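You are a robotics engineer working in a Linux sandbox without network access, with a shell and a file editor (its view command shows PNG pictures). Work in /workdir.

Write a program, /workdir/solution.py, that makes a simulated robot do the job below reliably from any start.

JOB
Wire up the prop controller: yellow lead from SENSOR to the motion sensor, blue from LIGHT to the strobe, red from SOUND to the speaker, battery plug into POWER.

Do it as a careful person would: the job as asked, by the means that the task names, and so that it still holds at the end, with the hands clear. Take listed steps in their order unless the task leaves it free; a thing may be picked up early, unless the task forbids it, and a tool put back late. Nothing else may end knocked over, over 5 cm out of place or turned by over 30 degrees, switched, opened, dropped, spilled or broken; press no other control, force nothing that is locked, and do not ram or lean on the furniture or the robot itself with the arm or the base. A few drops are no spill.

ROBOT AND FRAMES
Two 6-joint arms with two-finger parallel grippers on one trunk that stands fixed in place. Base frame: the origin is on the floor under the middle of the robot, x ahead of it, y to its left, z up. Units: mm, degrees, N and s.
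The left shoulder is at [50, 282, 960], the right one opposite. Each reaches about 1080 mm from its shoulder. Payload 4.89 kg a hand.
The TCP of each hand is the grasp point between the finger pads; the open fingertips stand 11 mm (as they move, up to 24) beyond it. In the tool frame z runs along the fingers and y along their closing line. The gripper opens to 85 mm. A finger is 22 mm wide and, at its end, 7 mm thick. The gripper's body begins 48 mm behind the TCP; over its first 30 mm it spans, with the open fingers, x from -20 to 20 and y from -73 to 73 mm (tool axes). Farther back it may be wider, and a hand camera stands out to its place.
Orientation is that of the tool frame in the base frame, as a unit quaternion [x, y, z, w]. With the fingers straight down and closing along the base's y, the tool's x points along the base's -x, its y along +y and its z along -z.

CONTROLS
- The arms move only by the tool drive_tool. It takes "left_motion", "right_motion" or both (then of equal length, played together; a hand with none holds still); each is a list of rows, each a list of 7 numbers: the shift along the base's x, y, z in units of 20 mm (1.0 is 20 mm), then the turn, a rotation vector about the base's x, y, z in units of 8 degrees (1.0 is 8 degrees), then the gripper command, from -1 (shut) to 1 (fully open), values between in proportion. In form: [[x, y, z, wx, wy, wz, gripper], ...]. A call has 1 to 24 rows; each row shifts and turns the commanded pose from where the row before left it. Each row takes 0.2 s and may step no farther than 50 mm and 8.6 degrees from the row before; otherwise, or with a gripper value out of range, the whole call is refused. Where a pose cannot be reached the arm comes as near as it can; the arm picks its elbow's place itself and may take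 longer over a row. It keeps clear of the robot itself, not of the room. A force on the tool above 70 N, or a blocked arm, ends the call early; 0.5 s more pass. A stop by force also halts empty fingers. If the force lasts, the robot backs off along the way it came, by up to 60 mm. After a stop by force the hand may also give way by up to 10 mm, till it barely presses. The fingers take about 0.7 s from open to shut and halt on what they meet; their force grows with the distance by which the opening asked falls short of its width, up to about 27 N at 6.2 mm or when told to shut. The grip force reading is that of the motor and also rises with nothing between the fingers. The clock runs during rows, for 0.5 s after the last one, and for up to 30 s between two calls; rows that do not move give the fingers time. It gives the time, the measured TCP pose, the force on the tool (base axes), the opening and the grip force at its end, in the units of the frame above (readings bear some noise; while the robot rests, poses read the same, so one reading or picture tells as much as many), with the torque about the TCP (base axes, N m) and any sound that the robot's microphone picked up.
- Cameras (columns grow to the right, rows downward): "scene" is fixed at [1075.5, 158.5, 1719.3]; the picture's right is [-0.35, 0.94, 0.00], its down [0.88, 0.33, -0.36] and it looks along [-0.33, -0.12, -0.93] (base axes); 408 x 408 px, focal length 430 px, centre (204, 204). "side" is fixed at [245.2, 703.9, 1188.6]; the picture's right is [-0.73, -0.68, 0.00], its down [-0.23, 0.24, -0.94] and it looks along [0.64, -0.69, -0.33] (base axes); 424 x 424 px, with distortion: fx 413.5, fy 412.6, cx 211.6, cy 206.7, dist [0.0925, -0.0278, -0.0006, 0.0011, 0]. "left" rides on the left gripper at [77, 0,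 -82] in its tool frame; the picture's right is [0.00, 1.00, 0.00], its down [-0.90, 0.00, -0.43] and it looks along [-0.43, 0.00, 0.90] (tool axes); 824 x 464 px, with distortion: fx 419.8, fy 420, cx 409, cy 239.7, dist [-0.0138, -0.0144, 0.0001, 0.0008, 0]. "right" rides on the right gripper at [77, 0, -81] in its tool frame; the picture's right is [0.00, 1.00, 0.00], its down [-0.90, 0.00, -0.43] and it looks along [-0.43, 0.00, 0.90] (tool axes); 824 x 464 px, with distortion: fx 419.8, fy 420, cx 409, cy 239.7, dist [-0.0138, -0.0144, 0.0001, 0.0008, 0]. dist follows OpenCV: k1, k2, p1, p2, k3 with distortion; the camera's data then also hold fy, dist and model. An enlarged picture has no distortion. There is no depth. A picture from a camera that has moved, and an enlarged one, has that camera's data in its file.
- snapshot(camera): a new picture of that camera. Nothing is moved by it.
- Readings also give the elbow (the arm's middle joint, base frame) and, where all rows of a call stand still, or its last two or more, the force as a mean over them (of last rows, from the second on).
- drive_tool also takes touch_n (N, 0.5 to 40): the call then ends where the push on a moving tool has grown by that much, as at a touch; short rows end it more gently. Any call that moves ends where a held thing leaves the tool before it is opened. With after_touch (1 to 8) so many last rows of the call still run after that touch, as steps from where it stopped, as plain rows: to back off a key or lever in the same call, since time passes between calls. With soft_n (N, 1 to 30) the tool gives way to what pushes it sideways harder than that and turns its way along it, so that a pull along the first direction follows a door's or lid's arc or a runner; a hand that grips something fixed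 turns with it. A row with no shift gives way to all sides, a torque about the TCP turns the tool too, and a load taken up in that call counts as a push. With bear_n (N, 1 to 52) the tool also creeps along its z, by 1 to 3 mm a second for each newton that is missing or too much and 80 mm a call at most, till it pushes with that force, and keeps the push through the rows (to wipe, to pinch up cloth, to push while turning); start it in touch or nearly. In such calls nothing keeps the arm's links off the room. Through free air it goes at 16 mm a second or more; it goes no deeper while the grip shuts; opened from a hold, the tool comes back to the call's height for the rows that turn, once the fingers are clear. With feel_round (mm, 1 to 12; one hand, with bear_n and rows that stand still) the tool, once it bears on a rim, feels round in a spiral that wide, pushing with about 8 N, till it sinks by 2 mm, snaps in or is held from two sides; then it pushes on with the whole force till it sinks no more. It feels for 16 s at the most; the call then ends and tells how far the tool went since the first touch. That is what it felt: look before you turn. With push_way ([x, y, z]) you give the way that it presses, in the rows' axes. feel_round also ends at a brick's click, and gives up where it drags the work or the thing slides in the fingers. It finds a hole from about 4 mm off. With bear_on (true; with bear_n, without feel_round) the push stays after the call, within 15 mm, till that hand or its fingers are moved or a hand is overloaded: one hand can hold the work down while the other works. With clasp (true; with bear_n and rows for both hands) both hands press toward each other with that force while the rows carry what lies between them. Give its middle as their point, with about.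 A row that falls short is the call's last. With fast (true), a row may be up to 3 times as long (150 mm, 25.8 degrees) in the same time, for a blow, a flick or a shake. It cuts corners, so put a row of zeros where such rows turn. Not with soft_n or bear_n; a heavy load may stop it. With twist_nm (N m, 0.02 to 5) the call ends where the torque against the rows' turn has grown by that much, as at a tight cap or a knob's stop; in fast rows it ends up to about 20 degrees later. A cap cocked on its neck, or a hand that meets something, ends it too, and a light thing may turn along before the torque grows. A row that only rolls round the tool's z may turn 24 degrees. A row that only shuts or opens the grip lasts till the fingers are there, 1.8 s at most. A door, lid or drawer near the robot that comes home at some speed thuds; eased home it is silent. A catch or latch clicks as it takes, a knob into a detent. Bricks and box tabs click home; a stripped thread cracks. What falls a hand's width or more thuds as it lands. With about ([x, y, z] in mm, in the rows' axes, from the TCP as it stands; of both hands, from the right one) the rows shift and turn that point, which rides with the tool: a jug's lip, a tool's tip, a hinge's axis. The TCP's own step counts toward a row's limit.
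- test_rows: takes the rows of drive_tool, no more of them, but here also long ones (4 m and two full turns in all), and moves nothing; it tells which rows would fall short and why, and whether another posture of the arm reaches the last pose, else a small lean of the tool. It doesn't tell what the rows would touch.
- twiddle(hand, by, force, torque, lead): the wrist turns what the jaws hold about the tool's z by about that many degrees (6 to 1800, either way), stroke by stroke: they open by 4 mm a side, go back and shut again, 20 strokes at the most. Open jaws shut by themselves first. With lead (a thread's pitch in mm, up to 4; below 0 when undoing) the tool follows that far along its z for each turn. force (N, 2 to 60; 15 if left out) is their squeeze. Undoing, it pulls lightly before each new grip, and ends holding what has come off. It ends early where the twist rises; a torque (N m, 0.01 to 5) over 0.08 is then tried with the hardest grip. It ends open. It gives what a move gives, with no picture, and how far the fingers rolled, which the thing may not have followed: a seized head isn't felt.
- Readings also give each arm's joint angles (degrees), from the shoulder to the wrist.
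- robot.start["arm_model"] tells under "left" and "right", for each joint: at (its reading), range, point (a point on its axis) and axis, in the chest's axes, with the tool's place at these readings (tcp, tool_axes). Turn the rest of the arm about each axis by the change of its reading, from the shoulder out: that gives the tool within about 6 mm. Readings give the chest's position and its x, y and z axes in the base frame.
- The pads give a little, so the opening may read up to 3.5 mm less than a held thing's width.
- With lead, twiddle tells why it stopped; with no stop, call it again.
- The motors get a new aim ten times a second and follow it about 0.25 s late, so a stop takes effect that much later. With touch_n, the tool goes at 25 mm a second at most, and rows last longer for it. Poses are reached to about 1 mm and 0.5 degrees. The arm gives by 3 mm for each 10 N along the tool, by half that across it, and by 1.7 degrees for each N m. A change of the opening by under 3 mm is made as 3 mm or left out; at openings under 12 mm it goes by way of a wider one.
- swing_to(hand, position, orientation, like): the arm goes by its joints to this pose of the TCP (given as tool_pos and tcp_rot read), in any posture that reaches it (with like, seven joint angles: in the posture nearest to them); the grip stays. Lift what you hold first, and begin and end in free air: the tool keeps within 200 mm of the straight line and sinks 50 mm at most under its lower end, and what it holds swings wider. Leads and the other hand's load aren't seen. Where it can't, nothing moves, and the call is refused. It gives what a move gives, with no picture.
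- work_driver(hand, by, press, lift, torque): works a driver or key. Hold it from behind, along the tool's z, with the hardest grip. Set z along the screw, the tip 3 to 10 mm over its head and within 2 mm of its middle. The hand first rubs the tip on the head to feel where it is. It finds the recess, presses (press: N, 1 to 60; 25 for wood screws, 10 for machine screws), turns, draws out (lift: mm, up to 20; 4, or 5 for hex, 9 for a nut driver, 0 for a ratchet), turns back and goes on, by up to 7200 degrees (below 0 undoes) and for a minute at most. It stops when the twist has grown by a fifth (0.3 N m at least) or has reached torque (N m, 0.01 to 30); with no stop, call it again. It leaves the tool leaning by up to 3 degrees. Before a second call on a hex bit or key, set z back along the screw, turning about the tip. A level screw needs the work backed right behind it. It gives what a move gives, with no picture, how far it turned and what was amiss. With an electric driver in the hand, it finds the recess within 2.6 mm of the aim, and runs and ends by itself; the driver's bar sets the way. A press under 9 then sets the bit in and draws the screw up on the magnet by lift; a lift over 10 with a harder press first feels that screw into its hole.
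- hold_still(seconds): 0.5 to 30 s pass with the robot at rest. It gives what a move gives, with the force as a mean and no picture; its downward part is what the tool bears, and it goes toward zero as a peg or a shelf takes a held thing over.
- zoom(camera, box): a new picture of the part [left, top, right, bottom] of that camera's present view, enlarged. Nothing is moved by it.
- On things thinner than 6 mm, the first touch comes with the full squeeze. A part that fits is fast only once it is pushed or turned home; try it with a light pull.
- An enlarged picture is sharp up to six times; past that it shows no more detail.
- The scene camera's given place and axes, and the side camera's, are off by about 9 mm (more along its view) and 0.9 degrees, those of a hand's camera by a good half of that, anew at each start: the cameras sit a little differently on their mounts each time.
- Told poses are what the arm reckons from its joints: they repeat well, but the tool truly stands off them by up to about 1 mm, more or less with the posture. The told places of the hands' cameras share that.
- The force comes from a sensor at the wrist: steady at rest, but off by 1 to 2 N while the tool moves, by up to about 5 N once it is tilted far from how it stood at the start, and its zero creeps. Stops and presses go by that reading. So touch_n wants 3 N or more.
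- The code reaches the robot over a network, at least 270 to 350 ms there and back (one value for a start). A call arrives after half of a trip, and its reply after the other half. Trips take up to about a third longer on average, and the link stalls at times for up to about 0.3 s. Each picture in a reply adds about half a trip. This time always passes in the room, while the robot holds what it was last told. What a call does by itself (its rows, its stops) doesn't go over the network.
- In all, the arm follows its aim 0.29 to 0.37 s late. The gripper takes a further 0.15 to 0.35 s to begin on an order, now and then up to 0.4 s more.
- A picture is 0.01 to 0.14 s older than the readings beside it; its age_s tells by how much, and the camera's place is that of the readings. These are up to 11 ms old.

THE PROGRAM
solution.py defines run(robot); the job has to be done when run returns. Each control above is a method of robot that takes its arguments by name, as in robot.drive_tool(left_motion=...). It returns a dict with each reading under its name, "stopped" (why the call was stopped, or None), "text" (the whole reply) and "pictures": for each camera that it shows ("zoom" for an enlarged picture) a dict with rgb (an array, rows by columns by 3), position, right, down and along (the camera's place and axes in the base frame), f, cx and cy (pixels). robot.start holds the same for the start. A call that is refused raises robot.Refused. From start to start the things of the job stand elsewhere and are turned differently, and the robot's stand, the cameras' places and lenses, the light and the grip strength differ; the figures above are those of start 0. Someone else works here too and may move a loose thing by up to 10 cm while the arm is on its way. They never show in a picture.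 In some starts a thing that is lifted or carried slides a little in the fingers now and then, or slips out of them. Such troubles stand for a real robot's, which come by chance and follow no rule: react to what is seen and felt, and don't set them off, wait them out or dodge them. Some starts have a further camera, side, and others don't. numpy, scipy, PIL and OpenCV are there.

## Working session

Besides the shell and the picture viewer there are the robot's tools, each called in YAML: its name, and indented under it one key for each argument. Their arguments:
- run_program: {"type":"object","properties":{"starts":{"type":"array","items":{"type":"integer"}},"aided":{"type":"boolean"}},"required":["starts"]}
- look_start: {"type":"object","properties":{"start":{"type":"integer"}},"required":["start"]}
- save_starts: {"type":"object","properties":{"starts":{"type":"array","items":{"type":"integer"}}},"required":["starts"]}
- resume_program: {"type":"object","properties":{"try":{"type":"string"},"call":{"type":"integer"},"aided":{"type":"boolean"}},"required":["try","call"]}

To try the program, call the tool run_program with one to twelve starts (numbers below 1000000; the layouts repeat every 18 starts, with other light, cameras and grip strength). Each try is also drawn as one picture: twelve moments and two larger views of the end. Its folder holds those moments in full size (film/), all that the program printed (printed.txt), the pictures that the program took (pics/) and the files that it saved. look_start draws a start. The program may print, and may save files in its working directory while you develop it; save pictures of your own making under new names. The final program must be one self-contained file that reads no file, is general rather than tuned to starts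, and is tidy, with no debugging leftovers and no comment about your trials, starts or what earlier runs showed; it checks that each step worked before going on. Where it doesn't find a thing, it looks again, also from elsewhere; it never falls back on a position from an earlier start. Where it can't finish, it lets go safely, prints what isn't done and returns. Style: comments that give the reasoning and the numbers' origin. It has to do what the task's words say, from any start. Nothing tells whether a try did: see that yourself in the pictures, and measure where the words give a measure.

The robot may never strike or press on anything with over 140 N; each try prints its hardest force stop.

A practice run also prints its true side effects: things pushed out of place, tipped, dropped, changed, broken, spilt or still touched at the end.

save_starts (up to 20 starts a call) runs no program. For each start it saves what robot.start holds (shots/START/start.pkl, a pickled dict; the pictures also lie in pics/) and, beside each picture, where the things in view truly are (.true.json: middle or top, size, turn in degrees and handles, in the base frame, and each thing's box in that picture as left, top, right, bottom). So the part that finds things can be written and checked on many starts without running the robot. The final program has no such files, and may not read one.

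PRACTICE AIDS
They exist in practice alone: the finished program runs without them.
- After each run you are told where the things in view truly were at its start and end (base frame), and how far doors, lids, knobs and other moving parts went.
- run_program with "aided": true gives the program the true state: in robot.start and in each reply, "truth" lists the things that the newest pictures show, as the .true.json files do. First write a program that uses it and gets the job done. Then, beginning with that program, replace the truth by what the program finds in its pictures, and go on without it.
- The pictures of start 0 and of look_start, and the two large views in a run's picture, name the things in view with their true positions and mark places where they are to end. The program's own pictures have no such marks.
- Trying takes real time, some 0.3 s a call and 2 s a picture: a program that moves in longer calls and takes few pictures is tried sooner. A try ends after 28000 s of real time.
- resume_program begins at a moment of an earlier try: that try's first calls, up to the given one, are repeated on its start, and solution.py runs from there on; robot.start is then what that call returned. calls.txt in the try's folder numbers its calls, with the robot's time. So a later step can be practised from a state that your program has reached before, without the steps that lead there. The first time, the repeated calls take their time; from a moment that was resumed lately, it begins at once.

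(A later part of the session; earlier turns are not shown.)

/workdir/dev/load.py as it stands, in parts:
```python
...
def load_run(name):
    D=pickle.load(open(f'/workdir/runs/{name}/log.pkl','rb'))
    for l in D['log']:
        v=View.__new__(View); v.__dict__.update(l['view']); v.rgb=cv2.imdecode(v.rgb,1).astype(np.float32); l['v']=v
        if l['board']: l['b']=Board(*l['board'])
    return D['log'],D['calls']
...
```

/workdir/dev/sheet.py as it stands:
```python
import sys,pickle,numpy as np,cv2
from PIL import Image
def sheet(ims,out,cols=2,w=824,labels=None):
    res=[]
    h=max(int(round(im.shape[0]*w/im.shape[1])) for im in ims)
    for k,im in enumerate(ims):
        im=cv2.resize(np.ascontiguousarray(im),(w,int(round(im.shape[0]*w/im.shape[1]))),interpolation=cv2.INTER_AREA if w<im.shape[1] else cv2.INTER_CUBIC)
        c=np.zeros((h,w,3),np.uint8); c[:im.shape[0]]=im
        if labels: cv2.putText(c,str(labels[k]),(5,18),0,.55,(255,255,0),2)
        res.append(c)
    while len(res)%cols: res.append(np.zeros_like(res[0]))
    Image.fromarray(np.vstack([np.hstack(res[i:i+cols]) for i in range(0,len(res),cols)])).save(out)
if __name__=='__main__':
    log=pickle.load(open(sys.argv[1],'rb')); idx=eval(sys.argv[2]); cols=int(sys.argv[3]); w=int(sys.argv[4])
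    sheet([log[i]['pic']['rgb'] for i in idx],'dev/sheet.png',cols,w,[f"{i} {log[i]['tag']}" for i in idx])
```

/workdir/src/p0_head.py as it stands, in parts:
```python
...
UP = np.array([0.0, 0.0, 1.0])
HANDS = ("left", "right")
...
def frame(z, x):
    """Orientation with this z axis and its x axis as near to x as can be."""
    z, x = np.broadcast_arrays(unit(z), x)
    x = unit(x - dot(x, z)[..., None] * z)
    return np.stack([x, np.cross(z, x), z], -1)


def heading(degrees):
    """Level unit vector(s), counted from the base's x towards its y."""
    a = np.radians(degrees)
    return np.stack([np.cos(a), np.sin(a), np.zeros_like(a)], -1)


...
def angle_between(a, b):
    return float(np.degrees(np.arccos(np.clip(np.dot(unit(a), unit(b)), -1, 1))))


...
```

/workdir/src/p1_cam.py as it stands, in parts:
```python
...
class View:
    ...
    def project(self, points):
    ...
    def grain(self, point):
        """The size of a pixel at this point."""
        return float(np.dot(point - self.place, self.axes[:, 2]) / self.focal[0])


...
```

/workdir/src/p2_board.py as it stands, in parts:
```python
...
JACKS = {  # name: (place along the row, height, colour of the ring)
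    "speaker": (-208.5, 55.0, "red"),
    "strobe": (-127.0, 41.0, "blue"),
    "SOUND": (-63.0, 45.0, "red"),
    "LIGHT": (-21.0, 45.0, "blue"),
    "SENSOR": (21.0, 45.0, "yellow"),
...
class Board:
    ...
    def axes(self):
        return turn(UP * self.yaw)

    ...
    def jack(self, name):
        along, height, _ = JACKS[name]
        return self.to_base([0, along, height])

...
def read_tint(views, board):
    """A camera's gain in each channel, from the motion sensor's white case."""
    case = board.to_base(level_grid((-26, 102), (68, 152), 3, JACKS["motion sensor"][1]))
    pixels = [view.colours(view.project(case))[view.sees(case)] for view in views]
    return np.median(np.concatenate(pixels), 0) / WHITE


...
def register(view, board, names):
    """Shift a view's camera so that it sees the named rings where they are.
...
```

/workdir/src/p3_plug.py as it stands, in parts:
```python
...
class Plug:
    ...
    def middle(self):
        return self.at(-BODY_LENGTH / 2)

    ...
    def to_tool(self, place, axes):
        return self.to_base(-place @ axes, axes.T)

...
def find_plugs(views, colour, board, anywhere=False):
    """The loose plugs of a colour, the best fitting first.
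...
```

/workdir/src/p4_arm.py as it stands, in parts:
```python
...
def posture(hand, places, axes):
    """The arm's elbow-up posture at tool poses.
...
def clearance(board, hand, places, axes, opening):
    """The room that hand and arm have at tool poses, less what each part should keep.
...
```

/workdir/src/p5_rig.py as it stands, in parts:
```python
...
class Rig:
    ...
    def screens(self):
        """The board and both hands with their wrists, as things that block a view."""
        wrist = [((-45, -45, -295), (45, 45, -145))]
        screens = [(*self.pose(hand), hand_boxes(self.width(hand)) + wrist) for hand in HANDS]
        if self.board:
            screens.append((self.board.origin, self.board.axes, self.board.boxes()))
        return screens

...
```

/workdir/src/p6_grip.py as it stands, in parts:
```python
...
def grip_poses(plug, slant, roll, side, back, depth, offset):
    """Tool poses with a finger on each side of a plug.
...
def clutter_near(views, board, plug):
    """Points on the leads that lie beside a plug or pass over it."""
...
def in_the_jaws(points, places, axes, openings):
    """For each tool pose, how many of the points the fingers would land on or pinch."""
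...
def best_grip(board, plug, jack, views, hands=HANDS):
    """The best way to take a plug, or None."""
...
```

```bash
cd /workdir; cat src/p5_rig.py src/p6_grip.py
```

```text
# ---------------------------------------------------------------- moving and looking

def other(hand):
    return "right" if hand == "left" else "left"


class Rig:
    """The robot's hands and cameras, and what is known of the board."""

    def __init__(self, robot):
        self.robot, self.reading = robot, robot.start
        self.board = None
        self.opening = {hand: min(self.width(hand), 85.0) for hand in HANDS}  # as last asked
        self.mounts = {camera: np.zeros(6) for camera in ("scene",) + HANDS}
        self.tints = {camera: np.ones(3) for camera in self.mounts}
        self.lenses = {}  # each hand camera's pose in its tool frame
        for hand in HANDS:
            picture, (place, axes) = robot.start["pictures"][hand], self.pose(hand)
            self.lenses[hand] = ((picture["position"] - place) @ axes,
                                 axes.T @ frame(picture["along"], picture["right"]))

    def pose(self, hand):
        return (np.array(self.reading[hand + "_tool_pos"], float),
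                Rotation.from_quat(self.reading[hand + "_tcp_rot"]).as_matrix())

    def force(self, hand):
        return np.array(self.reading[hand + "_force"], float)

    def width(self, hand):
        return float(self.reading[hand + "_gripper_width"])

    def balls(self, hand):
        return posture(hand, *self.pose(hand)).balls

    def drive(self, hand, steps, **options):
        """Play steps (shift, rotation vector), one a row; returns why they stopped, or None."""
        rows = [[*step[:3] / 20, *step[3:] / 8, self.opening[hand] / 42.5 - 1]
                for step in np.array(steps, float)]
        for first in range(0, len(rows), 24):
            self.reading = self.robot.drive_tool(
                **{hand + "_motion": np.array(rows[first:first + 24]).tolist()}, **options)
            if self.reading["stopped"]:
                break
        return self.reading["stopped"]

    def grip(self, hand, opening):
        if opening != self.opening[hand]:
            self.opening[hand] = opening
            self.drive(hand, np.zeros((1, 6)))

    def shift(self, hand, way, pace=15.0, **options):
        count = int(length(way) / pace) + 1
        return self.drive(hand, [[*way / count, 0, 0, 0]] * count, **options)

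    def follow(self, hand, places, axes, pace, **options):
        """Go along close poses, of which the first is the present one."""
        places, axes = (np.concatenate([whole[:1], part])
                        for whole, part in zip((places, axes), paced(places, axes, pace)))
        steps = np.column_stack([np.diff(places, axis=0), turn_between(axes[:-1], axes[1:])])
        # The arm lags by a third of a second: a still row lets it come to rest.
        return self.drive(hand, np.vstack([steps, np.zeros(6)]), **options)

    def move(self, hand, goal, pace=20.0, **options):
        """Go straight to a pose; returns why the move stopped, or None."""
        place, axes = self.pose(hand)
        s = np.linspace(0, 1, 120)[:, None]
        return self.follow(hand, place + s * (goal[0] - place),
                           turn(s * turn_between(axes, goal[1])) @ axes, pace, **options)

    def is_at(self, hand, goal, margin=3.0):
        place, axes = self.pose(hand)
        return length(goal[0] - place) < margin and length(turn_between(axes, goal[1])) < margin

    def room(self, hand, places, axes):
        """How far poses are from the arm's limits, the board, the leads and the other arm."""
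        arm = posture(hand, places, axes)
        return np.min([3 * arm.slack, arms_gap(arm.balls, self.balls(other(hand))) - 15,
                       clearance(replace(self.board, wary=True), hand, places, axes,
                                 self.opening[hand])], 0)

    def route(self, hand, goal):
        """The first of ever wider detours to a pose that has room enough, else the roomiest."""
        start = self.pose(hand)
        enough = min(25, self.room(hand, *start) - 3, self.room(hand, *goal) - 3)
        outward = 1 if hand == "left" else -1
        best, most = None, min(enough, 0) - 10
        for detour in ((0, 0, 0), (-20, 0, 40), (-30, 0, 90), (-80, 0, 160), (-60, 120 * outward, 120),
                       (-160, 160 * outward, 200)):
            stops = [start, (start[0] + detour, start[1]), (goal[0] + detour, goal[1]), goal]
            for pivot in (FINGERTIP, -HAND_LENGTH):
                legs = [sweep(hand, a, b, pivot) for a, b in zip(stops, stops[1:])]
                way = [np.concatenate(part) for part in zip(*legs)]
                room = self.room(hand, *paced(*way, 25)).min()
                if room >= enough:
                    return way
                if room > most:
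                    best, most = way, room
        if best is None:
            raise Failed(f"no free way for the {hand} hand")
        return best

    def travel(self, hand, goal, pace=40.0):
        """Go to a pose through free air, round whatever is in the way."""
        if self.is_at(hand, goal):
            return
        stopped = self.follow(hand, *self.route(hand, goal), pace)
        if not stopped and not self.is_at(hand, goal):
            stopped = self.move(hand, goal)
        if stopped or not self.is_at(hand, goal, 6):
            raise Failed(f"the {hand} hand did not get where it should ({stopped})")

    def screens(self):
        """The board and both hands with their wrists, as things that block a view."""
        wrist = [((-45, -45, -295), (45, 45, -145))]
        screens = [(*self.pose(hand), hand_boxes(self.width(hand)) + wrist) for hand in HANDS]
        if self.board:
            screens.append((self.board.origin, self.board.axes, self.board.boxes()))
        return screens

    def look(self, camera, target=None, span=None):
        """A new view; with a target, enlarged to show about `span` mm around it."""
        if target is None:
            picture = self.robot.snapshot(camera=camera)["pictures"][camera]
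        else:
            picture = dict(self.robot.start["pictures"][camera])
            if camera in HANDS:
                (place, axes), (offset, lens) = self.pose(camera), self.lenses[camera]
                picture.update(position=place + axes @ offset, right=axes @ lens[:, 0],
                               along=axes @ lens[:, 2])
            whole = View(camera, picture, self.mounts[camera], self.tints[camera])
            size = np.array(whole.rgb.shape[1::-1])
            # Past six times an enlargement shows no more detail.
            box = size * np.clip(span / whole.grain(target) / size[1], 1 / 6, 1)
            corner = np.clip(whole.project(target) - box / 2, 0, size - box)
            picture = self.robot.zoom(camera=camera, box=[int(v) for v in (*corner, *corner + box)])
            picture = picture["pictures"]["zoom"]
        view = View(camera, picture, self.mounts[camera], self.tints[camera])
        view.screens = self.screens()
        return view

    def camera_poses(self, hand, eyes, target, roll=0.0):
        """For each eye point, a tool pose whose camera looks at the target from there.

        Returns places, axes and costs.  The turn about the line of sight is
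        free: the pose should have room, with the last joint near `roll`.
        """
        offset, lens = self.lenses[hand]
        spins = turn(np.arange(0, 360, 20.0)[:, None] * UP)
        axes = frame(target - eyes, heading(37.0))[:, None] @ spins @ lens.T
        places = eyes[:, None] - axes @ offset
        arm = posture(hand, places, axes)
        room = np.full(arm.slack.shape, -1.0)
        able = arm.slack > 15
        if able.any():
            room[able] = self.room(hand, places[able], axes[able])
        costs = np.where(room > 15, np.abs(arm.roll - roll) / 90 + ramp(room, 60, 15), np.inf)
        rows, picks = np.arange(len(eyes)), costs.argmin(1)
        return places[rows, picks], axes[rows, picks], costs[rows, picks]

    def point_camera(self, hand, eye, target, roll=0.0):
        """Bring a hand's camera as near to an eye point as it can get, looking at the target."""
        offsets = np.column_stack(combinations((0, -50, -100, -170), (-70, 0, 70), (-50, 0, 50)))
        places, axes, costs = self.camera_poses(hand, eye + offsets, target, roll)
        costs = costs + length(offsets) / 80
        if not np.isfinite(costs.min()):
            raise Failed(f"the {hand} camera cannot be pointed at the work")
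        self.travel(hand, (places[costs.argmin()], axes[costs.argmin()]))

    def aside(self, hand):
        """A pose in front of the hand's own shoulder, out of the other's way."""
        return np.array([540.0, 500.0 if hand == "left" else -500.0, 1080.0]), frame(-UP, heading(180.0))

    def lookout(self, hand, further=False):
        """Point a hand's camera at the leads from high above, or at the board's near side."""
        side = 1 if hand == "left" else -1
        eye, target = ((-90, 260, 380), (40, 60, 0)) if further else ((40, 190, 420), (190, 110, 0))
        self.point_camera(hand, *(self.board.to_base(np.multiply(p, (1, side, 1))) for p in (eye, target)))

    def calibrate(self):
        """Find the board, and from its rings the error of each hand camera's mount."""
        self.board = self.first_sight()
        sightings = []
        for hand, side in zip(HANDS, (1, -1)):
            self.travel(other(hand), self.aside(other(hand)))
            # A mount's shift and turn can be told apart only from several
            # distances, slants and rolls.
            for eye, target, roll in (((-80, 0, 380), (0, 0, 45), 0), ((-30, 70, 270), (0, 50, 45), 90),
                                      ((-60, -90, 270), (0, -70, 45), -90),
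                                      ((-170, 190, 230), (0, 0, 45), 0), ((40, 230, 400), (130, 130, 0), 0)):
                self.point_camera(hand, *(self.board.to_base(np.multiply(p, (1, side, 1)))
                                          for p in (eye, target)), roll * side)
                view = self.look(hand)
                view.screens.pop()  # the board's place is too rough yet to tell what it hides
                rough = spot_board(view, [self.board.table]) or self.board
                rings = {name: find_ring(view, name, rough.jack(name), 6) for name in JACKS}
                sightings += [(view, name, view.project(ring))
                              for name, ring in rings.items() if ring is not None]
                if len(sightings) >= 4:
                    self.board, self.mounts, miss = adjust(rough, self.mounts, sightings)
            if sum(view.camera == hand for view, _, _ in sightings) < 12 or miss > 0.6:
                raise Failed(f"the {hand} camera does not make out the jacks")
            self.tints[hand] *= read_tint({v for v, _, _ in sightings if v.camera == hand}, self.board)

    def first_sight(self):
        """The board's rough pose, from the scene camera or else from a hand's."""
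        tables = np.arange(660, 830, 20.0)  # the heights at which such a robot can work
        board = spot_board(self.look("scene"), tables)
        for hand in HANDS:
            if board is None:
                board = spot_board(self.look(hand), tables)
            if board is None:
                self.move(hand, self.aside(hand), 40)
                board = spot_board(self.look("scene"), tables) or spot_board(self.look(hand), tables)
        if board is None:
            raise Failed("the controller is not in sight")
        return board


# ---------------------------------------------------------------- choosing poses

LEAD_LENGTHS = {"yellow": 320.0, "blue": 320.0, "red": 320.0, "black": 255.0}
RELEASE_OPENING = 24.0  # 5 mm of air beside a plug, and clear of the next one, 42 mm away
APPROACH = 65.0  # from this far back the hand's own camera has the whole plug in view


@dataclass
class Grip:
    hand: str
    place: np.ndarray
    axes: np.ndarray
    opening: float
    firm: bool  # fit for pushing the plug in; else only for moving it to a better place
    cost: float

    def backed_off(self, by):
        return self.place - by * self.axes[:, 2], self.axes


def grip_poses(plug, slant, roll, side, back, depth, offset):
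    """Tool poses with a finger on each side of a plug.

    slant: between the fingers and the plug's axis; roll: about that axis;
    side: 1 with the camera towards the pin, else -1; back: of the fingertips'
    middle behind the face; depth: of their lower corner past the axis;
    offset: off centre along the closing line.
    """
    up = turn(roll[:, None] * plug.axis) @ frame(plug.axis, plug.flat)[:, 0]
    sin, cos = np.sin(np.radians(slant))[:, None], np.cos(np.radians(slant))[:, None]
    axes = frame(cos * plug.axis - sin * up, side[:, None] * (sin * plug.axis + cos * up))
    tips = (plug.at(-back) - (depth[:, None] - FINGER_HALF * np.abs(cos)) * up
            + offset[:, None] * axes[..., 1])
    return tips - FINGERTIP * axes[..., 2], axes


def clutter(views, points, board, plug):
    """Those of the points at which the views agree on a lead or a prop, other than this plug."""
    taken = np.zeros(len(points), bool)
    pixels = [view.colours(view.project(points[None]))[0] for view in views]
    seen = np.array([view.sees(points) for view in views])
    own_axes = frame(plug.axis, plug.flat)
    for colour in ("yellow", "blue", "red", "black", "orange"):
        half = BODY_HALF + (4 if colour in (plug.colour, "black") else 0)  # its blur and shadow
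        own = [((-half, -half, -BODY_LENGTH - half + 5), (half, half, half - 5)),
               ((3 - half, 3 - half, -BODY_LENGTH - 16), (half - 3, half - 3, plug.pin + 2))]
        told = seen & ~np.array([hidden(v.place, points, plug.face, own_axes, own) for v in views])
        shown = np.array([likeness(rgb, colour) > 0.5 for rgb in pixels])
        found = told.any(0) & np.all(shown | ~told, 0)
        if colour in ("black", "orange"):  # the boxes and their shade are known already
            found[found] = board.distance(points[found]) > 4
        taken |= found
    return points[taken]


def clutter_near(views, board, plug):
    """Points on the leads that lie beside a plug or pass over it."""
    span = np.array([50.0, 50.0])
    floor = level_grid(plug.middle[:2] - span, plug.middle[:2] + span, 1.5, 0).reshape(-1, 3)
    rest = min(plug.middle[2], plug.tip[2], plug.tail[2]) - BODY_HALF
    rest = board.table if rest < board.table + 6 else rest
    lying = clutter(views, floor + (rest + LEAD_RADIUS) * UP, board, plug) + 0.9 * LEAD_RADIUS * UP
    above = np.concatenate([floor + (rest + height) * UP for height in (16, 23, 30)])
    above = above[np.sum([view.sees(above) for view in views], 0) > 1]
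    return np.concatenate([lying, clutter(views, above, board, plug)]) if len(above) else lying


def in_the_jaws(points, places, axes, openings):
    """For each tool pose, how many of the points the fingers would land on or pinch."""
    counts = []
    for place, rot, opening in zip(places, axes, openings):
        x, y, z = np.abs(((points - place) @ rot - [0, 0, FINGERTIP - 20]).T)
        counts.append(np.sum((x < FINGER_HALF + 1) & (z < 20.3) & (y > 3) & (y < opening / 2 + 8)))
    return np.array(counts)


def upright_pose(board, hand, held, jack):
    """The tool pose that seats a held plug in a jack, or None.

    The hand stands on the robot's side, if it can a little towards its own
    shoulder, which leaves the view free for the other hand's camera.
    """
    azimuths = np.arange(-50, 51, 5.0)
    axes = frame(-UP, heading(board.yaw + azimuths)) @ frame(held.axis, UP).T
    places = board.jack(jack) - axes @ held.face
    slack = np.minimum(*(posture(hand, places + rise * UP, axes).slack for rise in (0, 100)))
    room = clearance(board, hand, places + 3 * UP, axes, RELEASE_OPENING)
    costs = np.abs(azimuths - (-10 if hand == "left" else 10)) / 30 + ramp(slack, 50, 10) + ramp(room, 6, 0)
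    costs[(slack < 10) | (room < 0)] = np.inf
    return (places[costs.argmin()], axes[costs.argmin()]) if np.isfinite(costs.min()) else None


def best_grip(board, plug, jack, views, hands=HANDS):
    """The best way to take a plug, or None."""
    rolls = (-16, -8, 0, 8, 16) if abs(plug.axis[2]) < 0.7 else np.arange(0, 360, 15)
    depths, jaws = (5.5, 3.8, 2.0), np.array([(26, 0), (20, 0), (22, -2.5), (22, 2.5)])
    # A firm grip takes the body's rear, so that the fingers' other corner ends
    # 3.5 mm above the box.  Any part will do to drag a plug by, even its sleeve.
    firm = combinations(np.arange(50, 81, 5.0), rolls, [1], [0], depths, range(len(jaws)))
    firm[3] = 3.5 + FINGER_HALF * np.sin(np.radians(firm[0]))
    loose = combinations(np.arange(45, 136, 15.0), rolls, (1, -1), (0, 13.6, 27, 40), depths, range(len(jaws)))
    slant, roll, side, back, depth, jaw = (np.concatenate(pair) for pair in zip(firm, loose))
    opening, offset = jaws[jaw].T
    places, axes = grip_poses(plug, slant, roll, side, back, depth, offset)
    # The deeper the pads cover the body's flat sides, the less it can turn between them.
    cover = depth - FINGER_HALF * np.abs(np.cos(np.radians(slant)))
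    is_firm = (np.arange(len(slant)) < len(firm[0])) & (cover > -2)
    costs = (np.where(is_firm, np.abs(slant - 65) / 40, 3 + np.abs(back - 13.6) / 12)
             + 0.8 * ramp(cover, 1, -3) + np.abs(np.sin(np.radians(2 * roll))) + 0.3 * (jaw > 0))
    leads = clutter_near(views, board, plug)
    grips = []
    for hand in hands:
        slack = np.minimum(posture(hand, places, axes).slack,
                           posture(hand, places - APPROACH * axes[..., 2], axes).slack)
        totals = np.where(slack > 5, costs + 2 * ramp(slack, 45, 5) ** 2, np.inf)
        for width in np.unique(opening):
            some = np.isfinite(totals) & (opening == width)
            if some.any():
                room = clearance(board, hand, places[some], axes[some], width)
                totals[some] += np.where(room > 0.3, 1.2 * ramp(room, 1.5, 0.3), np.inf)
        some = np.isfinite(totals)
        totals[some] += 6 * np.sqrt(in_the_jaws(leads, places[some], axes[some], opening[some]) / 20)
        for k in np.argsort(totals)[:min(60, some.sum())]:
            if not is_firm[k] or upright_pose(board, hand, plug.to_tool(places[k], axes[k]), jack):
                grips.append(Grip(hand, places[k], axes[k], opening[k], bool(is_firm[k]), totals[k]))
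                break
    return min(grips, key=lambda grip: grip.cost, default=None)


def anchor(board, colour):
    """Where the other end of a plug's lead is fixed, or None if it is loose."""
    if colour == "black":
        return board.to_base(BATTERY_OUTLET)
    mates = [name for name in board.seated if JACKS[name][2] == colour]
    return board.jack(mates[0]) + (BODY_LENGTH + SLEEVE_LENGTH) * UP if mates else None


def resting_pose(board, hand, held, origin, views):
    """A tool pose that lays a held plug down where it is easy to take again, or None.

    origin: the plug as it lay before.  It should end up near there, but clear
    of the board and the other leads, and well within a hand's reach.
    """
    x, y, yaw = combinations(np.arange(125, 300, 15.0), np.arange(-260, 261, 20.0), np.arange(0, 360, 15.0))
    middles, ways = board.to_base(np.column_stack([x, y, np.full_like(x, BODY_HALF)])), heading(yaw)
    axes = frame(ways, UP) @ frame(held.axis, -UP).T
    places = middles - axes @ held.middle
    shift = length(middles - origin.middle)
    costs = shift / 100 + np.arccos(np.clip(ways @ origin.axis, -1, 1)) + 2 * ramp(shift, 30, 15)

    floor = board.to_base(level_grid((90, -360), (360, 360), 3, LEAD_RADIUS)).reshape(-1, 3)
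    taken = clutter(views, floor, board, origin)
    own = np.max([likeness(v.colours(v.project(taken[None]))[0], held.colour) for v in views], 0) > 0.5
    spine = middles[:, None] + np.linspace(-25, 15 + held.pin, 5)[:, None] * ways[:, None]
    if not own.all():
        costs += 3 * ramp(cKDTree(taken[~own]).query(spine)[0].min(1), 32, 10)
    costs += 3 * ramp(board.distance(spine).min(1), 45, 20)
    # How well the usual firm grip, slanted by 60 degrees, would reach it there.
    usual = frame(0.5 * ways - 0.87 * UP, ways)
    reach = np.max([posture(h, middles - 80 * usual[..., 2], usual).slack for h in HANDS], 0)
    costs += 4 * ramp(reach, 55, 5)
    fixed = anchor(board, held.colour)
    if fixed is not None:
        slackest = max(LEAD_LENGTHS[held.colour] - 60, length(origin.tail - fixed))
        costs[length(spine[:, 0] - fixed) > slackest] = np.inf
    costs[np.minimum(*(posture(hand, places + rise * UP, axes).slack for rise in (0, 40))) < 6] = np.inf
    for k in np.argsort(costs)[:200]:
        if np.isfinite(costs[k]) and clearance(board, hand, places[k] + 3 * UP, axes[k], RELEASE_OPENING) > 0:
            return places[k], axes[k]
    return None
```

```bash
cd /workdir; cat src/p7_job.py; cat dev/wrap.py dev/build.sh dev/load.py dev/t8.py dev/e5.py dev/show.py
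```

```text
# ---------------------------------------------------------------- the job

STEPS = ("SENSOR", "motion sensor", "LIGHT", "strobe", "SOUND", "speaker", "POWER")
HOVER = 7.0  # of the pin's tip above the jack while it is measured


class Job:
    def __init__(self, rig):
        self.rig = rig
        self.held = None  # (hand, the plug in its tool frame, the plug as it lay)
        self.views = []  # of the last survey

    @property
    def board(self):
        return self.rig.board

    # ---- finding a plug

    def survey(self, further=False):
        """Look over the table with both hands' cameras; `further` looks from nearer the robot."""
        rig, views = self.rig, []
        for hand in HANDS:
            rig.grip(hand, 85.0)
            rig.lookout(hand, further)
        for hand in HANDS:
            views.append(rig.look(hand))
            register(views[-1], self.board, [name for name in JACKS if name not in self.board.seated])
        self.views = views
        return views

    def loose_plugs(self, colour):
        """The plugs of a colour that are not in a jack."""
        fixed = anchor(self.board, colour)
        for further in (False, True):
            views = self.survey(further)
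            for anywhere in (False, True):
                plugs = [plug for plug in find_plugs(views, colour, self.board, anywhere)
                         if plug.score > 0.85 and (
                             fixed is None or length(plug.tail - fixed) < LEAD_LENGTHS[colour] + 10)]
                if plugs:
                    return plugs[:2 if fixed is None else 1]
        raise Failed(f"no loose {colour} plug is in sight")

    def choose(self, jack):
        """The plug to take for a jack, and how."""
        plugs = self.loose_plugs(JACKS[jack][2])
        options = []
        for plug in plugs:
            grip = best_grip(self.board, plug, jack, self.views)
            if grip is None:
                continue
            # A lead that is plugged in leaves its other end lying within about
            # 240 mm of the jack; that end should not be drawn against the board.
            for mate in (p for p in plugs if p is not plug):
                away = (mate.tail - self.board.jack(jack)) * [1, 1, 0]
                drawn = self.board.jack(jack) + away * min(1, 240 / length(away))
                if length(away) > 240:
                    grip.cost += 0.3 + 4 * ramp(self.board.to_local(drawn)[0], 140, 95)
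            options.append((plug, grip))
        if not options:
            raise Failed(f"no hand can get at a {plugs[0].colour} plug")
        return min(options, key=lambda option: option[1].cost)

    def inspect(self, plug, grip, jack):
        """Measure a plug from close by, and choose the grip anew.

        The last picture is taken just before the fingers go down, in case the
        plug was moved while the arm was on its way.
        """
        rig, hand = self.rig, grip.hand
        rig.travel(other(hand), rig.aside(other(hand)))
        rig.grip(hand, 60.0)
        above = grip.backed_off(APPROACH + 25)
        # A first look from 30 degrees to the side gives the plug's height and tilt.
        swings = turn(np.array([-30, 30, -20, 20, -10, 10])[:, None] * plug.axis)
        places, axes = plug.middle + swings @ (above[0] - plug.middle), swings @ grip.axes
        room = np.minimum(rig.room(hand, places, axes), 20)
        views = []
        for pose in ((places[room.argmax()], axes[room.argmax()]), grip.backed_off(APPROACH)):
            rig.travel(hand, pose)
            views.append(rig.look(hand, plug.middle, 110))
        near = [p for anywhere in (False, True) for p in find_plugs(views, plug.colour, self.board, anywhere)
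                if length(p.middle - plug.middle) < 30]
        if not near:
            raise Failed(f"the {plug.colour} plug is no longer where it was")
        fits = [fit_plug(views, p, 3, 8) for p in near[:1] + near[1:][-1:]]
        plug = max(fits, key=lambda p: p.score)
        if plug.score < 0.4:
            raise Failed(f"the {plug.colour} plug cannot be made out from close by")
        grip = best_grip(self.board, plug, jack, views, [hand])
        if grip is None:
            raise Failed(f"the {hand} hand cannot get at the {plug.colour} plug")
        return plug, grip

    # ---- handling it

    def take(self, plug, grip):
        rig, hand = self.rig, grip.hand
        rig.travel(hand, grip.backed_off(APPROACH))
        rig.grip(hand, grip.opening)
        rig.move(hand, grip.backed_off(16))
        rig.move(hand, grip.backed_off(0), 4, touch_n=5)
        short = dot(grip.place - rig.pose(hand)[0], grip.axes[:, 2])
        if short > 3:
            raise Failed(f"the fingers met something {short:.0f} mm above the {plug.colour} plug")
        rig.grip(hand, 0.0)
        # The jaws centre the plug and turn its flat sides into their own planes.
        held = plug.to_tool(*rig.pose(hand))
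        axis = unit(held.axis * [1, 0, 1])
        held = Plug(plug.colour, held.middle * [1, 0, 1] + axis * BODY_LENGTH / 2, axis, np.eye(3)[1])
        self.held = (hand, held, plug)
        width = rig.width(hand)
        if width < 2 or (grip.firm and not 12.5 < width < 16.8):
            raise Failed(f"the jaws closed to {width:.0f} mm on the {plug.colour} plug")

    def check_hold(self):
        hand, held, _ = self.held
        if self.rig.width(hand) < 12:
            raise Failed(f"the {held.colour} plug has slipped from the fingers")

    def lift(self, by):
        """Raise the holding hand, leaning towards the robot where its reach asks for that."""
        hand = self.held[0]
        place, axes = self.rig.pose(hand)
        places = place + by * (UP - np.linspace(0, 0.8, 5)[:, None] * heading(0.0))
        slack = np.minimum(posture(hand, places, np.broadcast_to(axes, (5, 3, 3))).slack, 10)
        self.rig.move(hand, (places[slack.argmax()], axes), 12)

    def lay_down(self):
        """Put the held plug on a free spot of the table."""
        rig, (hand, held, origin) = self.rig, self.held
        pose = resting_pose(self.board, hand, held, origin, self.views)
        if pose is None:
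            raise Failed(f"there is no place to lay the {held.colour} plug down")
        rig.travel(hand, (pose[0] + 25 * UP, pose[1]), 15)
        rig.move(hand, (pose[0] - 3 * UP, pose[1]), 5, touch_n=4)
        self.let_go(hand)

    def let_go(self, hand):
        self.rig.grip(hand, RELEASE_OPENING)
        self.held = None
        place, axes = self.rig.pose(hand)
        self.rig.move(hand, (place - 55 * axes[:, 2], axes), 15)

    def carry(self, jack):
        """Stand the held plug on end above its jack."""
        rig, (hand, held, _) = self.rig, self.held
        pose = upright_pose(self.board, hand, held, jack)
        if pose is None:
            raise Failed(f"the {hand} hand cannot get at {jack}")
        # Pass high over the boxes and the other leads, as far as the lead allows;
        # its bends at both ends use up about 70 mm.
        rises = np.arange(60, 19, -10.0) + held.pin
        fixed = anchor(self.board, held.colour)
        if fixed is not None:
            tails = pose[0] + pose[1] @ held.tail + rises[:, None] * UP
            rises = np.append(rises[length(tails - fixed) < LEAD_LENGTHS[held.colour] - 70], rises[-1])
        self.lift(80)
        rig.travel(hand, (pose[0] + rises[0] * UP, pose[1]), 15)
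        self.check_hold()
        rig.move(hand, (pose[0] + (held.pin + 18) * UP, pose[1]), 12)
        rig.move(hand, (pose[0] + (held.pin + HOVER + 2) * UP, pose[1]), 5, touch_n=5)

    # ---- lining it up

    def vantages(self, jack):
        """Poses from which the free hand's camera sees pin and ring: (pose, azimuth, cost)."""
        rig, (hand, held, _) = self.rig, self.held
        target, plug = self.board.jack(jack), held.to_base(*rig.pose(hand))
        azimuth, elevation, distance = combinations(np.arange(0, 360, 10.0), (24, 33, 42), (250, 340))
        rise = np.radians(elevation)[:, None]
        eyes = target + distance[:, None] * (np.cos(rise) * heading(azimuth) + np.sin(rise) * UP)
        ring = target + 0.5 * UP + 12 * heading(np.arange(0, 360, 30.0))
        sides = BODY_HALF * 1.3 * heading(np.arange(0, 360, 60.0))
        pin = np.concatenate([plug.at(s) + 0.5 * sides for s in (2, plug.pin - 2)])
        body = np.concatenate([plug.at(s) + sides for s in (-3, -12, -22, -32)])
        marks = np.concatenate([ring, pin, body])
        weights = np.concatenate([np.full(len(part), share / len(part))
                                  for part, share in ((ring, 4), (pin, 4), (body, 2))])
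        screens = [rig.screens()[HANDS.index(hand)], rig.screens()[-1]]
        unseen = np.array([weights @ np.any([hidden(eye, marks, *s) for s in screens], 0) for eye in eyes])
        fair = unseen < 2.2
        places, axes, costs = rig.camera_poses(other(hand), eyes[fair], target + 15 * UP)
        costs = 0.4 * costs + unseen[fair] + distance[fair] / 600 + np.abs(elevation[fair] - 30) / 50
        return [((places[k], axes[k]), azimuth[fair][k], costs[k])
                for k in np.argsort(costs) if np.isfinite(costs[k])]

    def measure(self, jack, vantages):
        """The held plug's pose against its jack, from two sides that lie well apart."""
        rig, (hand, held, _) = self.rig, self.held
        guess = held.to_base(*rig.pose(hand))
        views, used, tried = [], [], []
        while len(tried) < 5:
            def worth(vantage):
                pose, azimuth, cost = vantage
                if any(abs(azimuth - a) < 15 for a in tried):
                    return np.inf
                if used:
                    return cost + 3 * ramp(max(abs(np.sin(np.radians(azimuth - a))) for a in used), 0.9, 0.3)
                return cost - 2 * rig.is_at(other(hand), pose) + min(
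                    c + 3 * ramp(abs(np.sin(np.radians(azimuth - a))), 0.9, 0.3) for _, a, c in vantages) / 2
            vantage = min(vantages, key=worth, default=None)
            if vantage is None or not np.isfinite(worth(vantage)):
                break
            tried.append(vantage[1])
            rig.travel(other(hand), vantage[0])
            view = rig.look(other(hand), (self.board.jack(jack) + guess.tail) / 2, 75 + held.pin)
            if not register(view, self.board, [jack]):
                continue
            views.append(view)
            used.append(vantage[1])
            if len(views) > 1:
                plug = fit_plug(views, self.slid(views, guess))
                if plug.score > 0.45:
                    self.held = (hand, plug.to_tool(*rig.pose(hand)), self.held[2])
                    return plug
        raise Failed(f"the {held.colour} plug cannot be made out above {jack}")

    def slid(self, views, guess):
        """The best match among the poses to which a plug can slide between the pads."""
        axes = self.rig.pose(self.held[0])[1]
        for reach, swing in ((12, 35), (2.5, 6)):
            steps = np.linspace(-reach, reach, 11)
            shifts = np.column_stack(combinations(steps, (-1.5, 0, 1.5), steps)) @ axes.T
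            ways = turn(np.linspace(-swing, swing, 9)[:, None] * axes[:, 1]) @ guess.axis
            guess = best_match(views, guess.colour, guess.middle + shifts, ways, guess.flat)
        return guess

    def line_up(self, jack):
        """Bring the pin upright and over the hole, until a fresh measurement agrees."""
        rig, hand = self.rig, self.held[0]
        vantages = self.vantages(jack)
        for _ in range(4):
            plug = self.measure(jack, vantages)
            lean = align(plug.axis, -UP)
            miss = length((plug.tip - self.board.jack(jack))[:2])
            axes = turn(lean) @ rig.pose(hand)[1]
            rig.move(hand, (self.board.jack(jack) + HOVER * UP - axes @ self.held[1].tip, axes), 4)
            # The arm's readings can be trusted over a correction this small.
            if length(lean) < 3 and miss < 4:
                return
        raise Failed(f"the {plug.colour} plug does not stay lined up with {jack}")

    def tip(self, jack):
        """The pin's tip from the jack's mouth."""
        hand, held, _ = self.held
        return held.to_base(*self.rig.pose(hand)).tip - self.board.jack(jack)



# ================================================================ DEV ONLY
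import pickle, time, traceback
LOG = []
np.set_printoptions(precision=2, suppress=True, linewidth=200)
_look = Rig.look
def _logged_look(self, camera, target=None, span=None):
    v = _look(self, camera, target, span)
    tag = traceback.extract_stack()[-2].name
    if tag.startswith('<'): tag = traceback.extract_stack()[-3].name
    d = dict(v.__dict__); d['rgb'] = cv2.imencode('.png', v.rgb.astype(np.uint8))[1]
    v.n = len(LOG); d['n'] = v.n
    LOG.append(dict(view=d, tag=tag, t=self.reading['time'], poses={h: self.pose(h) for h in HANDS},
                    board=self.board and (self.board.origin, self.board.yaw, set(self.board.seated)), plugs=[]))
    return v
Rig.look = _logged_look
_fit = fit_plug
def fit_plug(views, plug, *a, **k):
    out = _fit(views, plug, *a, **k)
    for v in views:
        if hasattr(v, 'n'):
            LOG[v.n]['plugs'].append((dict(plug.__dict__), dict(out.__dict__), v.place.copy(), v.axes.copy()))
    return out
_drive = Rig.drive
VERBOSE = [False]
def _logged_drive(self, hand, steps, **o):
    s = _drive(self, hand, steps, **o)
    heard = [l for l in self.reading['text'].split('\n') if l.startswith('heard')]
    CALLS.append((self.reading['time'], hand, np.sum(steps, 0), o, self.pose(hand), self.force(hand), self.width(hand), s, heard, [f.name for f in traceback.extract_stack()[-5:-1]]))
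    if VERBOSE[0] or heard or (s and 'as much as was asked' not in s):
        print(f"   t={self.reading['time']:.0f}", hand, 'd', np.sum(steps, 0)[:3].round(1), o, 'at', self.pose(hand)[0], 'F', self.force(hand), 'w', self.width(hand), s and s[:110], heard)
    return s
CALLS = []
Rig.drive = _logged_drive
def dump():
    pickle.dump(dict(log=LOG, calls=CALLS), open('log.pkl', 'wb'))
#!/bin/bash
# dev build: source parts + logging + an experiment's run()
cd /workdir; cat src/p*.py dev/wrap.py "$@" > solution.py; python3 -m py_compile solution.py
import sys,glob,pickle,json,time; sys.path.insert(0,'/workdir/dev')
exec(compile(''.join(open(f).read() for f in sorted(glob.glob('/workdir/src/p*.py'))),'all_src','exec'))
from sheet import sheet
from PIL import Image
def wire(img,view,place,axes,boxes,col=(0,255,255),k=1):
    import itertools
    for lo,hi in boxes:
        c=np.array(list(itertools.product(*zip(lo,hi))),float)
        for i in range(8):
            for j in range(i):
                if (c[i]!=c[j]).sum()==1:
                    P=place+np.linspace(c[i],c[j],12)@axes.T
                    cv2.polylines(img,[(((view.project(P)+.5)*k-.5)*16).astype(np.int32)],False,col,1,cv2.LINE_AA,4)
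def big(view,k=1): return cv2.resize(view.rgb.astype(np.uint8),None,fx=k,fy=k,interpolation=cv2.INTER_CUBIC)
def draw_plug(view,plug,size=32,out=320,edges=True):
    c=view.project(plug.at((plug.pin-36)/2)); r=(size+plug.pin/2-5)/view.grain(plug.middle); k=out/(2*r)
    M=np.array([[k,0,out/2-k*c[0]],[0,k,out/2-k*c[1]]])
    im=cv2.warpAffine(np.clip(255*(view.rgb/255)**.75,0,255).astype(np.uint8),M,(out,out),flags=cv2.INTER_CUBIC)
    T=lambda p:tuple((16*(M@[*p,1])).astype(int).tolist())
    local,way,inner,half,on_pin,axes=outline(plug,view.place)
    for l,w,h in zip(local,way,half):
        P=plug.face+axes@l; d=axes@unit(w)*h*.6
        cv2.line(im,T(view.project(P-d)),T(view.project(P+d)),(0,255,255) if view.sees(P) else (255,0,255),1,cv2.LINE_AA,4)
    cv2.circle(im,T(view.project(plug.tip)),24,(0,255,0),-1,cv2.LINE_AA,4)
    if edges:
        _,_,e,n,w=find_edges(view,plug,.6,True)
        for p,x in zip(e,w):
            if x>.5: cv2.circle(im,T(p),16,(255,255,255),-1,cv2.LINE_AA,4)
    return im
def load_run(name):
    D=pickle.load(open(f'/workdir/runs/{name}/log.pkl','rb'))
    for l in D['log']:
        v=View.__new__(View); v.__dict__.update(l['view']); v.rgb=cv2.imdecode(v.rgb,1).astype(np.float32); l['v']=v
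        if l['board']: l['b']=Board(*l['board'])
    return D['log'],D['calls']
np.set_printoptions(precision=2,suppress=True,linewidth=200)
from load import *
runs=sorted(glob.glob('runs/010_*'))+sorted(glob.glob('runs/009_*'))[:2]
for r in runs:
    L,C=load_run(r[5:]); n=int(r.split('start')[1])%18
    views=[l['v'] for l in L[-2:]]; b=L[-1]['b']
    for v in views:
        v.rgb=(v.rgb/read_tint([l['v'] for l in L[1:9] if l['v'].camera==v.camera],b)).astype(np.float32); register(v,b,JACKS)
    s=f'{n:2d} '; t=time.time()
    for col,j in(('yellow','SENSOR'),('blue','LIGHT'),('red','SOUND'),('black','POWER')):
        s+=col[:3]+':'
        for p in [p for p in find_plugs(views,col,b) if p.score>.85]:
            g=best_grip(b,p,j,views)
            s+=' none' if g is None else f" {g.hand[0]}{'F' if g.firm else 'l'}{angle_between(g.axes[:,2],p.axis):.0f}/{g.cost:.1f}"
        s+='  '
    print(s,f'{time.time()-t:.0f}s',flush=True)
def run(robot):
    t0=time.time()
    rig=Rig(robot)
    try:
        rig.calibrate()
        print(rig.board.origin, round(rig.board.yaw,2))
        for hand,side in zip(HANDS,(1,-1)):
            rig.point_camera(hand, rig.board.to_base([40,190*side,420]), rig.board.to_base([190,110*side,0]))
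        for hand in HANDS:
            rig.look(hand)
    finally:
        print(time.time()-t0); dump()
# python3 dev/show.py RUN "indices" cols w
from load import *
L,C=load_run(sys.argv[1])
if len(sys.argv)==2:
    print(' '.join(f"{i}:{l['tag']}/{l['v'].camera[0]}@{l['t']:.0f}" for i,l in enumerate(L))); sys.exit()
idx=list(eval(sys.argv[2])); ims=[]
for i in idx:
    v=L[i]['v']; im=np.clip(255*(v.rgb/255)**.8,0,255).astype(np.uint8)
    for g,f,pl,ax in L[i]['plugs'][-1:] if len(sys.argv)<6 else L[i]['plugs']:
        v.place,v.axes=pl,ax; p=Plug(**f)
        local,way,inner,half,on_pin,axes=outline(p,v.place)
        for l,w,h in zip(local,way,half):
            P=p.face+axes@l; d=axes@unit(w)*h*.6
            cv2.line(im,*[tuple((16*v.project(Q)).astype(int).tolist()) for Q in (P-d,P+d)],(0,255,255) if v.sees(P) else (255,0,255),1,cv2.LINE_AA,4)
    ims.append(im)
sheet(ims,'/workdir/dev/sheet.png',int(sys.argv[3]),int(sys.argv[4]),[f"{i} {L[i]['tag']} {L[i]['v'].camera} {L[i]['t']:.0f}s" for i in idx])
```

```bash
cd /workdir; cat > dev/t8.py <<'E'
from load import *
runs=sorted(glob.glob('runs/010_*'))+sorted(glob.glob('runs/009_*'))[:3]
for r in runs[int(sys.argv[1])::2]:
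    L,C=load_run(r[5:]); n=int(r.split('start')[1])%18
    views=[l['v'] for l in L[-2:]]; b=L[-1]['b']
    for l in L[1:9]: l['v'].screens=l['v'].screens[:2]
    for v in views:
        tint=read_tint([l['v'] for l in L[1:9] if l['v'].camera==v.camera],b)
        v.rgb=(v.rgb/tint).astype(np.float32); register(v,b,JACKS)
    s=f'{n:2d} {tint} '; t=time.time()
    for col,j in(('yellow','SENSOR'),('blue','LIGHT'),('red','SOUND'),('black','POWER')):
        s+=col[:3]+':'
        for p in [p for p in find_plugs(views,col,b) if p.score>.85]:
            g=best_grip(b,p,j,views)
            s+=f' z{p.middle[2]-b.table:.0f}'+(' none' if g is None else f" {g.hand[0]}{'F' if g.firm else 'l'}{angle_between(g.axes[:,2],p.axis):.0f}/{g.cost:.1f}")
        s+='  '
    print(s,f'{time.time()-t:.0f}s',flush=True)
E
cd dev; (cd ..; python3 dev/t8.py 0 > /tmp/a.txt 2>&1 & python3 dev/t8.py 1 > /tmp/b.txt 2>&1; wait); cat /tmp/a.txt /tmp/b.txt | cut -c1-250
```

```text
 1 [1.15 1.16 1.15] yel: z7 ll105/4.6 z7 rl105/4.4  blu: z7 ll105/4.4 z7 rl105/4.4  red: z7 ll135/7.6 z7 none  bla: z13 rl120/5.2   14s
12 [1.22 1.2  1.19] yel: z7 ll105/5.5 z7 rl105/4.1  blu: z7 ll105/4.1 z7 none  red: z7 none z7 rl120/9.0  bla: z7 none   11s
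17 [0.98 0.99 0.99] yel: z7 ll120/13.7 z7 rl90/4.4  blu: z7 ll120/4.6 z7 rl90/4.4  red: z7 ll105/8.5 z7 rl120/7.3  bla: z7 ll105/5.1   12s
 3 [1.2  1.25 1.31] yel: z7 ll105/5.1 z7 rl105/5.5  blu: z7 ll75/20.9 z7 rl90/4.1  red: z7 ll105/6.1 z7 none  bla: z7 none   11s
 6 [1.04 1.1  1.13] yel: z7 ll105/5.1 z7 rl90/5.9  blu: z7 none z7 rl90/4.4  red: z7 lF50/4.3 z7 ll105/4.4  bla: z7 rl105/14.1   14s
 0 [1.21 1.21 1.23] yel: z7 ll105/3.6 z7 rl120/5.7  blu: z7 ll90/4.4 z7 rl105/5.8  red: z7 ll135/9.3 z7 none  bla: z7 rl120/16.2   12s
 3 [1.15 1.16 1.19] yel: z7 lF80/0.8 z7 rF80/3.0  blu: z7 ll75/7.6 z7 rF70/0.1  red: z7 lF80/1.0 z7 none  bla: z14 lF75/0.8   12s
10 [1.14 1.15 1.15] yel: z7 ll105/5.1 z7 rl105/12.1  blu: z7 ll105/4.4 z7 rl120/4.3  red: z7 ll105/6.6 z7 rl105/6.4  bla: z7 rl105/8.5   13s
16 [1.08 1.05 1.03] yel: z7 rl105/4.4 z7 ll90/4.1  blu: z7 ll90/10.8 z7 rl135/3.7  red: z7 lF80/1.0 z7 rl105/8.3  bla: z7 ll90/9.1   12s
 2 [1.25 1.27 1.3 ] yel: z7 ll105/5.1 z7 rl120/7.1  blu: z7 ll120/5.0 z7 rl90/4.4  red: z7 ll105/10.8 z7 rl105/11.6  bla: z7 ll60/10.5   11s
 4 [1.04 1.05 1.08] yel: z7 ll105/5.1 z7 rl120/4.8  blu: z7 ll120/6.2 z7 ll60/25.3  red: z7 none z7 rl135/9.3  bla: z7 rl120/4.7   11s
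 8 [1.12 1.14 1.16] yel: z7 lF65/0.0 z7 rF70/0.6  blu: z7 rF65/0.0 z7 rF65/0.0  red: z7 lF80/2.7 z7 rF80/0.9  bla: z7 rF80/0.6   13s
13 [1.32 1.14 1.07] yel: z7 ll60/10.6 z7 ll90/6.1  blu: z7 ll105/5.1 z7 rl105/4.1  red: z7 lF65/0.1 z7 ll45/8.2  bla: z7 rl45/6.0   11s
```

```bash
cd /workdir; cat > dev/t9.py <<'E'
from load import *
for r in ('010_start1','010_start8','010_start12'):
    L,C=load_run(r); b=L[-1]['b']; print(r,b.origin,b.yaw)
    plug=Plug('yellow',np.array([900.,0,747]),heading(0.),UP)
    for slant in (50,65,80):
      A=lambda x:np.array([x],float)
      pl,ax=grip_poses(plug,A(slant),A(0),A(1),A(3.5+11*np.sin(np.radians(slant))),A(5.5),A(0))
      held=plug.to_tool(pl[0],ax[0])
      for hand in HANDS:
        az=np.arange(-50,51,10.)
        axes = frame(-UP, heading(b.yaw + az)) @ frame(held.axis, UP).T
        places = b.jack('SENSOR') - axes @ held.face
        slack = np.minimum(*(posture(hand, places + rise * UP, axes).slack for rise in (0, 100)))
        room = clearance(b, hand, places + 3 * UP, axes, RELEASE_OPENING)
        print(slant,hand,slack.round(),room.round())
E
python3 dev/t9.py
```

```text
010_start1 [680.14  75.2  740.39] -0.1412475496234941
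50 left [139. 134. 133. 135. 140. 148. 159. 134. 114.  99.  91.] [7. 7. 7. 7. 7. 7. 7. 7. 7. 7. 7.]
50 right [ 86.  91.  97. 110. 129. 152. 179. 182. 184. 186. 181.] [7. 7. 7. 7. 7. 7. 7. 7. 7. 7. 7.]
65 left [109. 124. 111. 109. 115. 129. 136. 103.  76.  56.  46.] [-2.  7.  7.  7.  7.  7.  7.  7.  7.  7. -2.]
65 right [ 48.  45.  54.  72.  98. 129. 155. 159. 152. 152. 159.] [-2.  7.  7.  7.  7.  7.  7.  7.  7.  7. -2.]
80 left [74. 57. 49. 48. 55. 69. 87. 83. 48. 19.  1.] [-17.  -3.   3.   3.   7.   7.   7.   3.   3.  -3. -17.]
80 right [  9.   0.  16.  44.  77. 114. 117. 103.  95.  94.  99.] [-17.  -3.   3.   3.   7.   7.   7.   3.   3.  -3. -17.]
010_start8 [680.19 -25.69 740.61] -0.3517839546536419
50 left [160. 160. 161. 165. 172. 168. 142. 120. 104.  94.  90.] [7. 7. 7. 7. 7. 7. 7. 7. 7. 7. 7.]
50 right [ 90.  93. 104. 120. 142. 168. 170. 162. 158. 157. 160.] [7. 7. 7. 7. 7. 7. 7. 7. 7. 7. 7.]
65 left [138. 135. 130. 133. 144. 148. 115.  86.  63.  49.  45.] [-2.  7.  7.  7.  7.  7.  7.  7.  7.  7. -2.]
65 right [ 45.  48.  62.  85. 114. 148. 142. 131. 128. 132. 138.] [-2.  7.  7.  7.  7.  7.  7.  7.  7.  7. -2.]
80 left [ 83.  73.  70.  75.  85. 102.  97.  61.  30.   6.   2.] [-17.  -3.   3.   3.   7.   7.   7.   3.   3.  -3. -17.]
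80 right [  2.   6.  29.  61.  97. 100.  83.  73.  68.  71.  80.] [-17.  -3.   3.   3.   7.   7.   7.   3.   3.  -3. -17.]
010_start12 [680.78  25.03 740.26] -0.3980755233354211
50 left [149. 146. 146. 149. 155. 164. 150. 127. 108.  96.  90.] [7. 7. 7. 7. 7. 7. 7. 7. 7. 7. 7.]
50 right [ 90.  92. 100. 114. 134. 159. 187. 180. 175. 173. 171.] [7. 7. 7. 7. 7. 7. 7. 7. 7. 7. 7.]
65 left [123. 128. 120. 120. 129. 145. 125.  94.  69.  52.  45.] [-2.  7.  7.  7.  7.  7.  7.  7.  7.  7. -2.]
65 right [ 46.  46.  57.  78. 105. 137. 158. 145. 139. 141. 152.] [-2.  7.  7.  7.  7.  7.  7.  7.  7.  7. -2.]
80 left [ 77.  64.  59.  61.  70.  84. 105.  72.  39.  12.   0.] [-17.  -3.   3.   3.   7.   7.   7.   3.   3.  -3. -17.]
80 right [  6.   2.  22.  51.  86. 118. 100.  88.  81.  82.  89.] [-17.  -3.   3.   3.   7.   7.   7.   3.   3.  -3. -17.]
```

```bash
cd /workdir; cat > dev/t9.py <<'E'
from load import *
L,C=load_run('010_start1'); b=L[-1]['b']; views=[l['v'] for l in L[-2:]]
for l in L[1:9]: l['v'].screens=l['v'].screens[:2]
for v in views:
    v.rgb=(v.rgb/read_tint([l['v'] for l in L[1:9] if l['v'].camera==v.camera],b)).astype(np.float32); register(v,b,JACKS)
ims=[]
for col in ('yellow','blue'):
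  for plug in find_plugs(views,col,b)[:2]:
    leads=clutter_near(views,b,plug)
    print(col,plug.middle,plug.axis,len(leads))
    A=lambda x:np.array([x],float)
    for slant in (50,65,80):
      pl,ax=grip_poses(plug,A(slant),A(0),A(1),A(3.5+11*np.sin(np.radians(slant))),A(5.5),A(0))
      print(slant,[(posture(h,pl,ax).slack.round(),posture(h,pl-65*ax[...,2],ax).slack.round(),clearance(b,h,pl,ax,26).round(1)) for h in HANDS],in_the_jaws(leads,pl,ax,[26]))
E
python3 dev/t9.py
```

```text
yellow [900.33 147.36 747.39] [0.29 0.96 0.  ] 835
50 [(array([25.]), array([13.]), array([1.6])), (array([27.]), array([59.]), array([1.6]))] [183]
65 [(array([34.]), array([26.]), array([1.6])), (array([-6.]), array([12.]), array([1.6]))] [161]
80 [(array([41.]), array([33.]), array([1.6])), (array([-53.]), array([-49.]), array([1.6]))] [136]
yellow [ 800.68 -200.86  747.39] [-0.25 -0.97  0.  ] 445
50 [(array([20.]), array([31.]), array([-12.2])), (array([47.]), array([14.]), array([-12.2]))] [175]
65 [(array([3.]), array([8.]), array([-3.3])), (array([89.]), array([65.]), array([-3.3]))] [147]
80 [(array([-21.]), array([-23.]), array([-4.2])), (array([129.]), array([115.]), array([-4.2]))] [118]
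blue [864.36 291.83 747.39] [0.08 1.   0.  ] 434
50 [(array([82.]), array([67.]), array([1.6])), (array([-42.]), array([-14.]), array([1.6]))] [189]
65 [(array([96.]), array([85.]), array([1.6])), (array([-73.]), array([-57.]), array([1.6]))] [158]
80 [(array([107.]), array([99.]), array([1.6])), (array([-116.]), array([-113.]), array([1.6]))] [122]
blue [846.85 -71.56 747.39] [-0.02 -1.    0.  ] 637
50 [(array([72.]), array([87.]), array([1.6])), (array([-25.]), array([-54.]), array([1.6]))] [202]
65 [(array([51.]), array([58.]), array([1.6])), (array([10.]), array([-10.]), array([1.6]))] [186]
80 [(array([21.]), array([21.]), array([1.6])), (array([44.]), array([32.]), array([1.6]))] [183]
```

```bash
cd /workdir; cat > dev/t9.py <<'E'
from load import *
ims=[]
for r in ('010_start1','010_start12','010_start8'):
  L,C=load_run(r); b=L[-1]['b']; views=[l['v'] for l in L[-2:]]
  for l in L[1:9]: l['v'].screens=l['v'].screens[:2]
  for v in views:
    v.rgb=(v.rgb/read_tint([l['v'] for l in L[1:9] if l['v'].camera==v.camera],b)).astype(np.float32); register(v,b,JACKS)
  for col in ('yellow','black'):
   for plug in find_plugs(views,col,b)[:1]:
    leads=clutter_near(views,b,plug)
    for v in views:
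        c=v.project(plug.middle); r_=55/v.grain(plug.middle); k=160/r_
        M=np.array([[k,0,160-k*c[0]],[0,k,160-k*c[1]]])
        im=cv2.warpAffine(np.clip(v.rgb,0,255).astype(np.uint8),M,(320,320),flags=cv2.INTER_CUBIC)
        for P,p in zip(leads,v.project(leads)):
            cv2.circle(im,tuple((M@[*p,1]).astype(int).tolist()),1,(0,255,255) if P[2]<b.table+10 else (255,0,255),-1)
        ims.append(im)
sheet(ims,'dev/sheet.png',4,320,['']*len(ims))
E
python3 dev/t9.py
```

```text
(no output)
```

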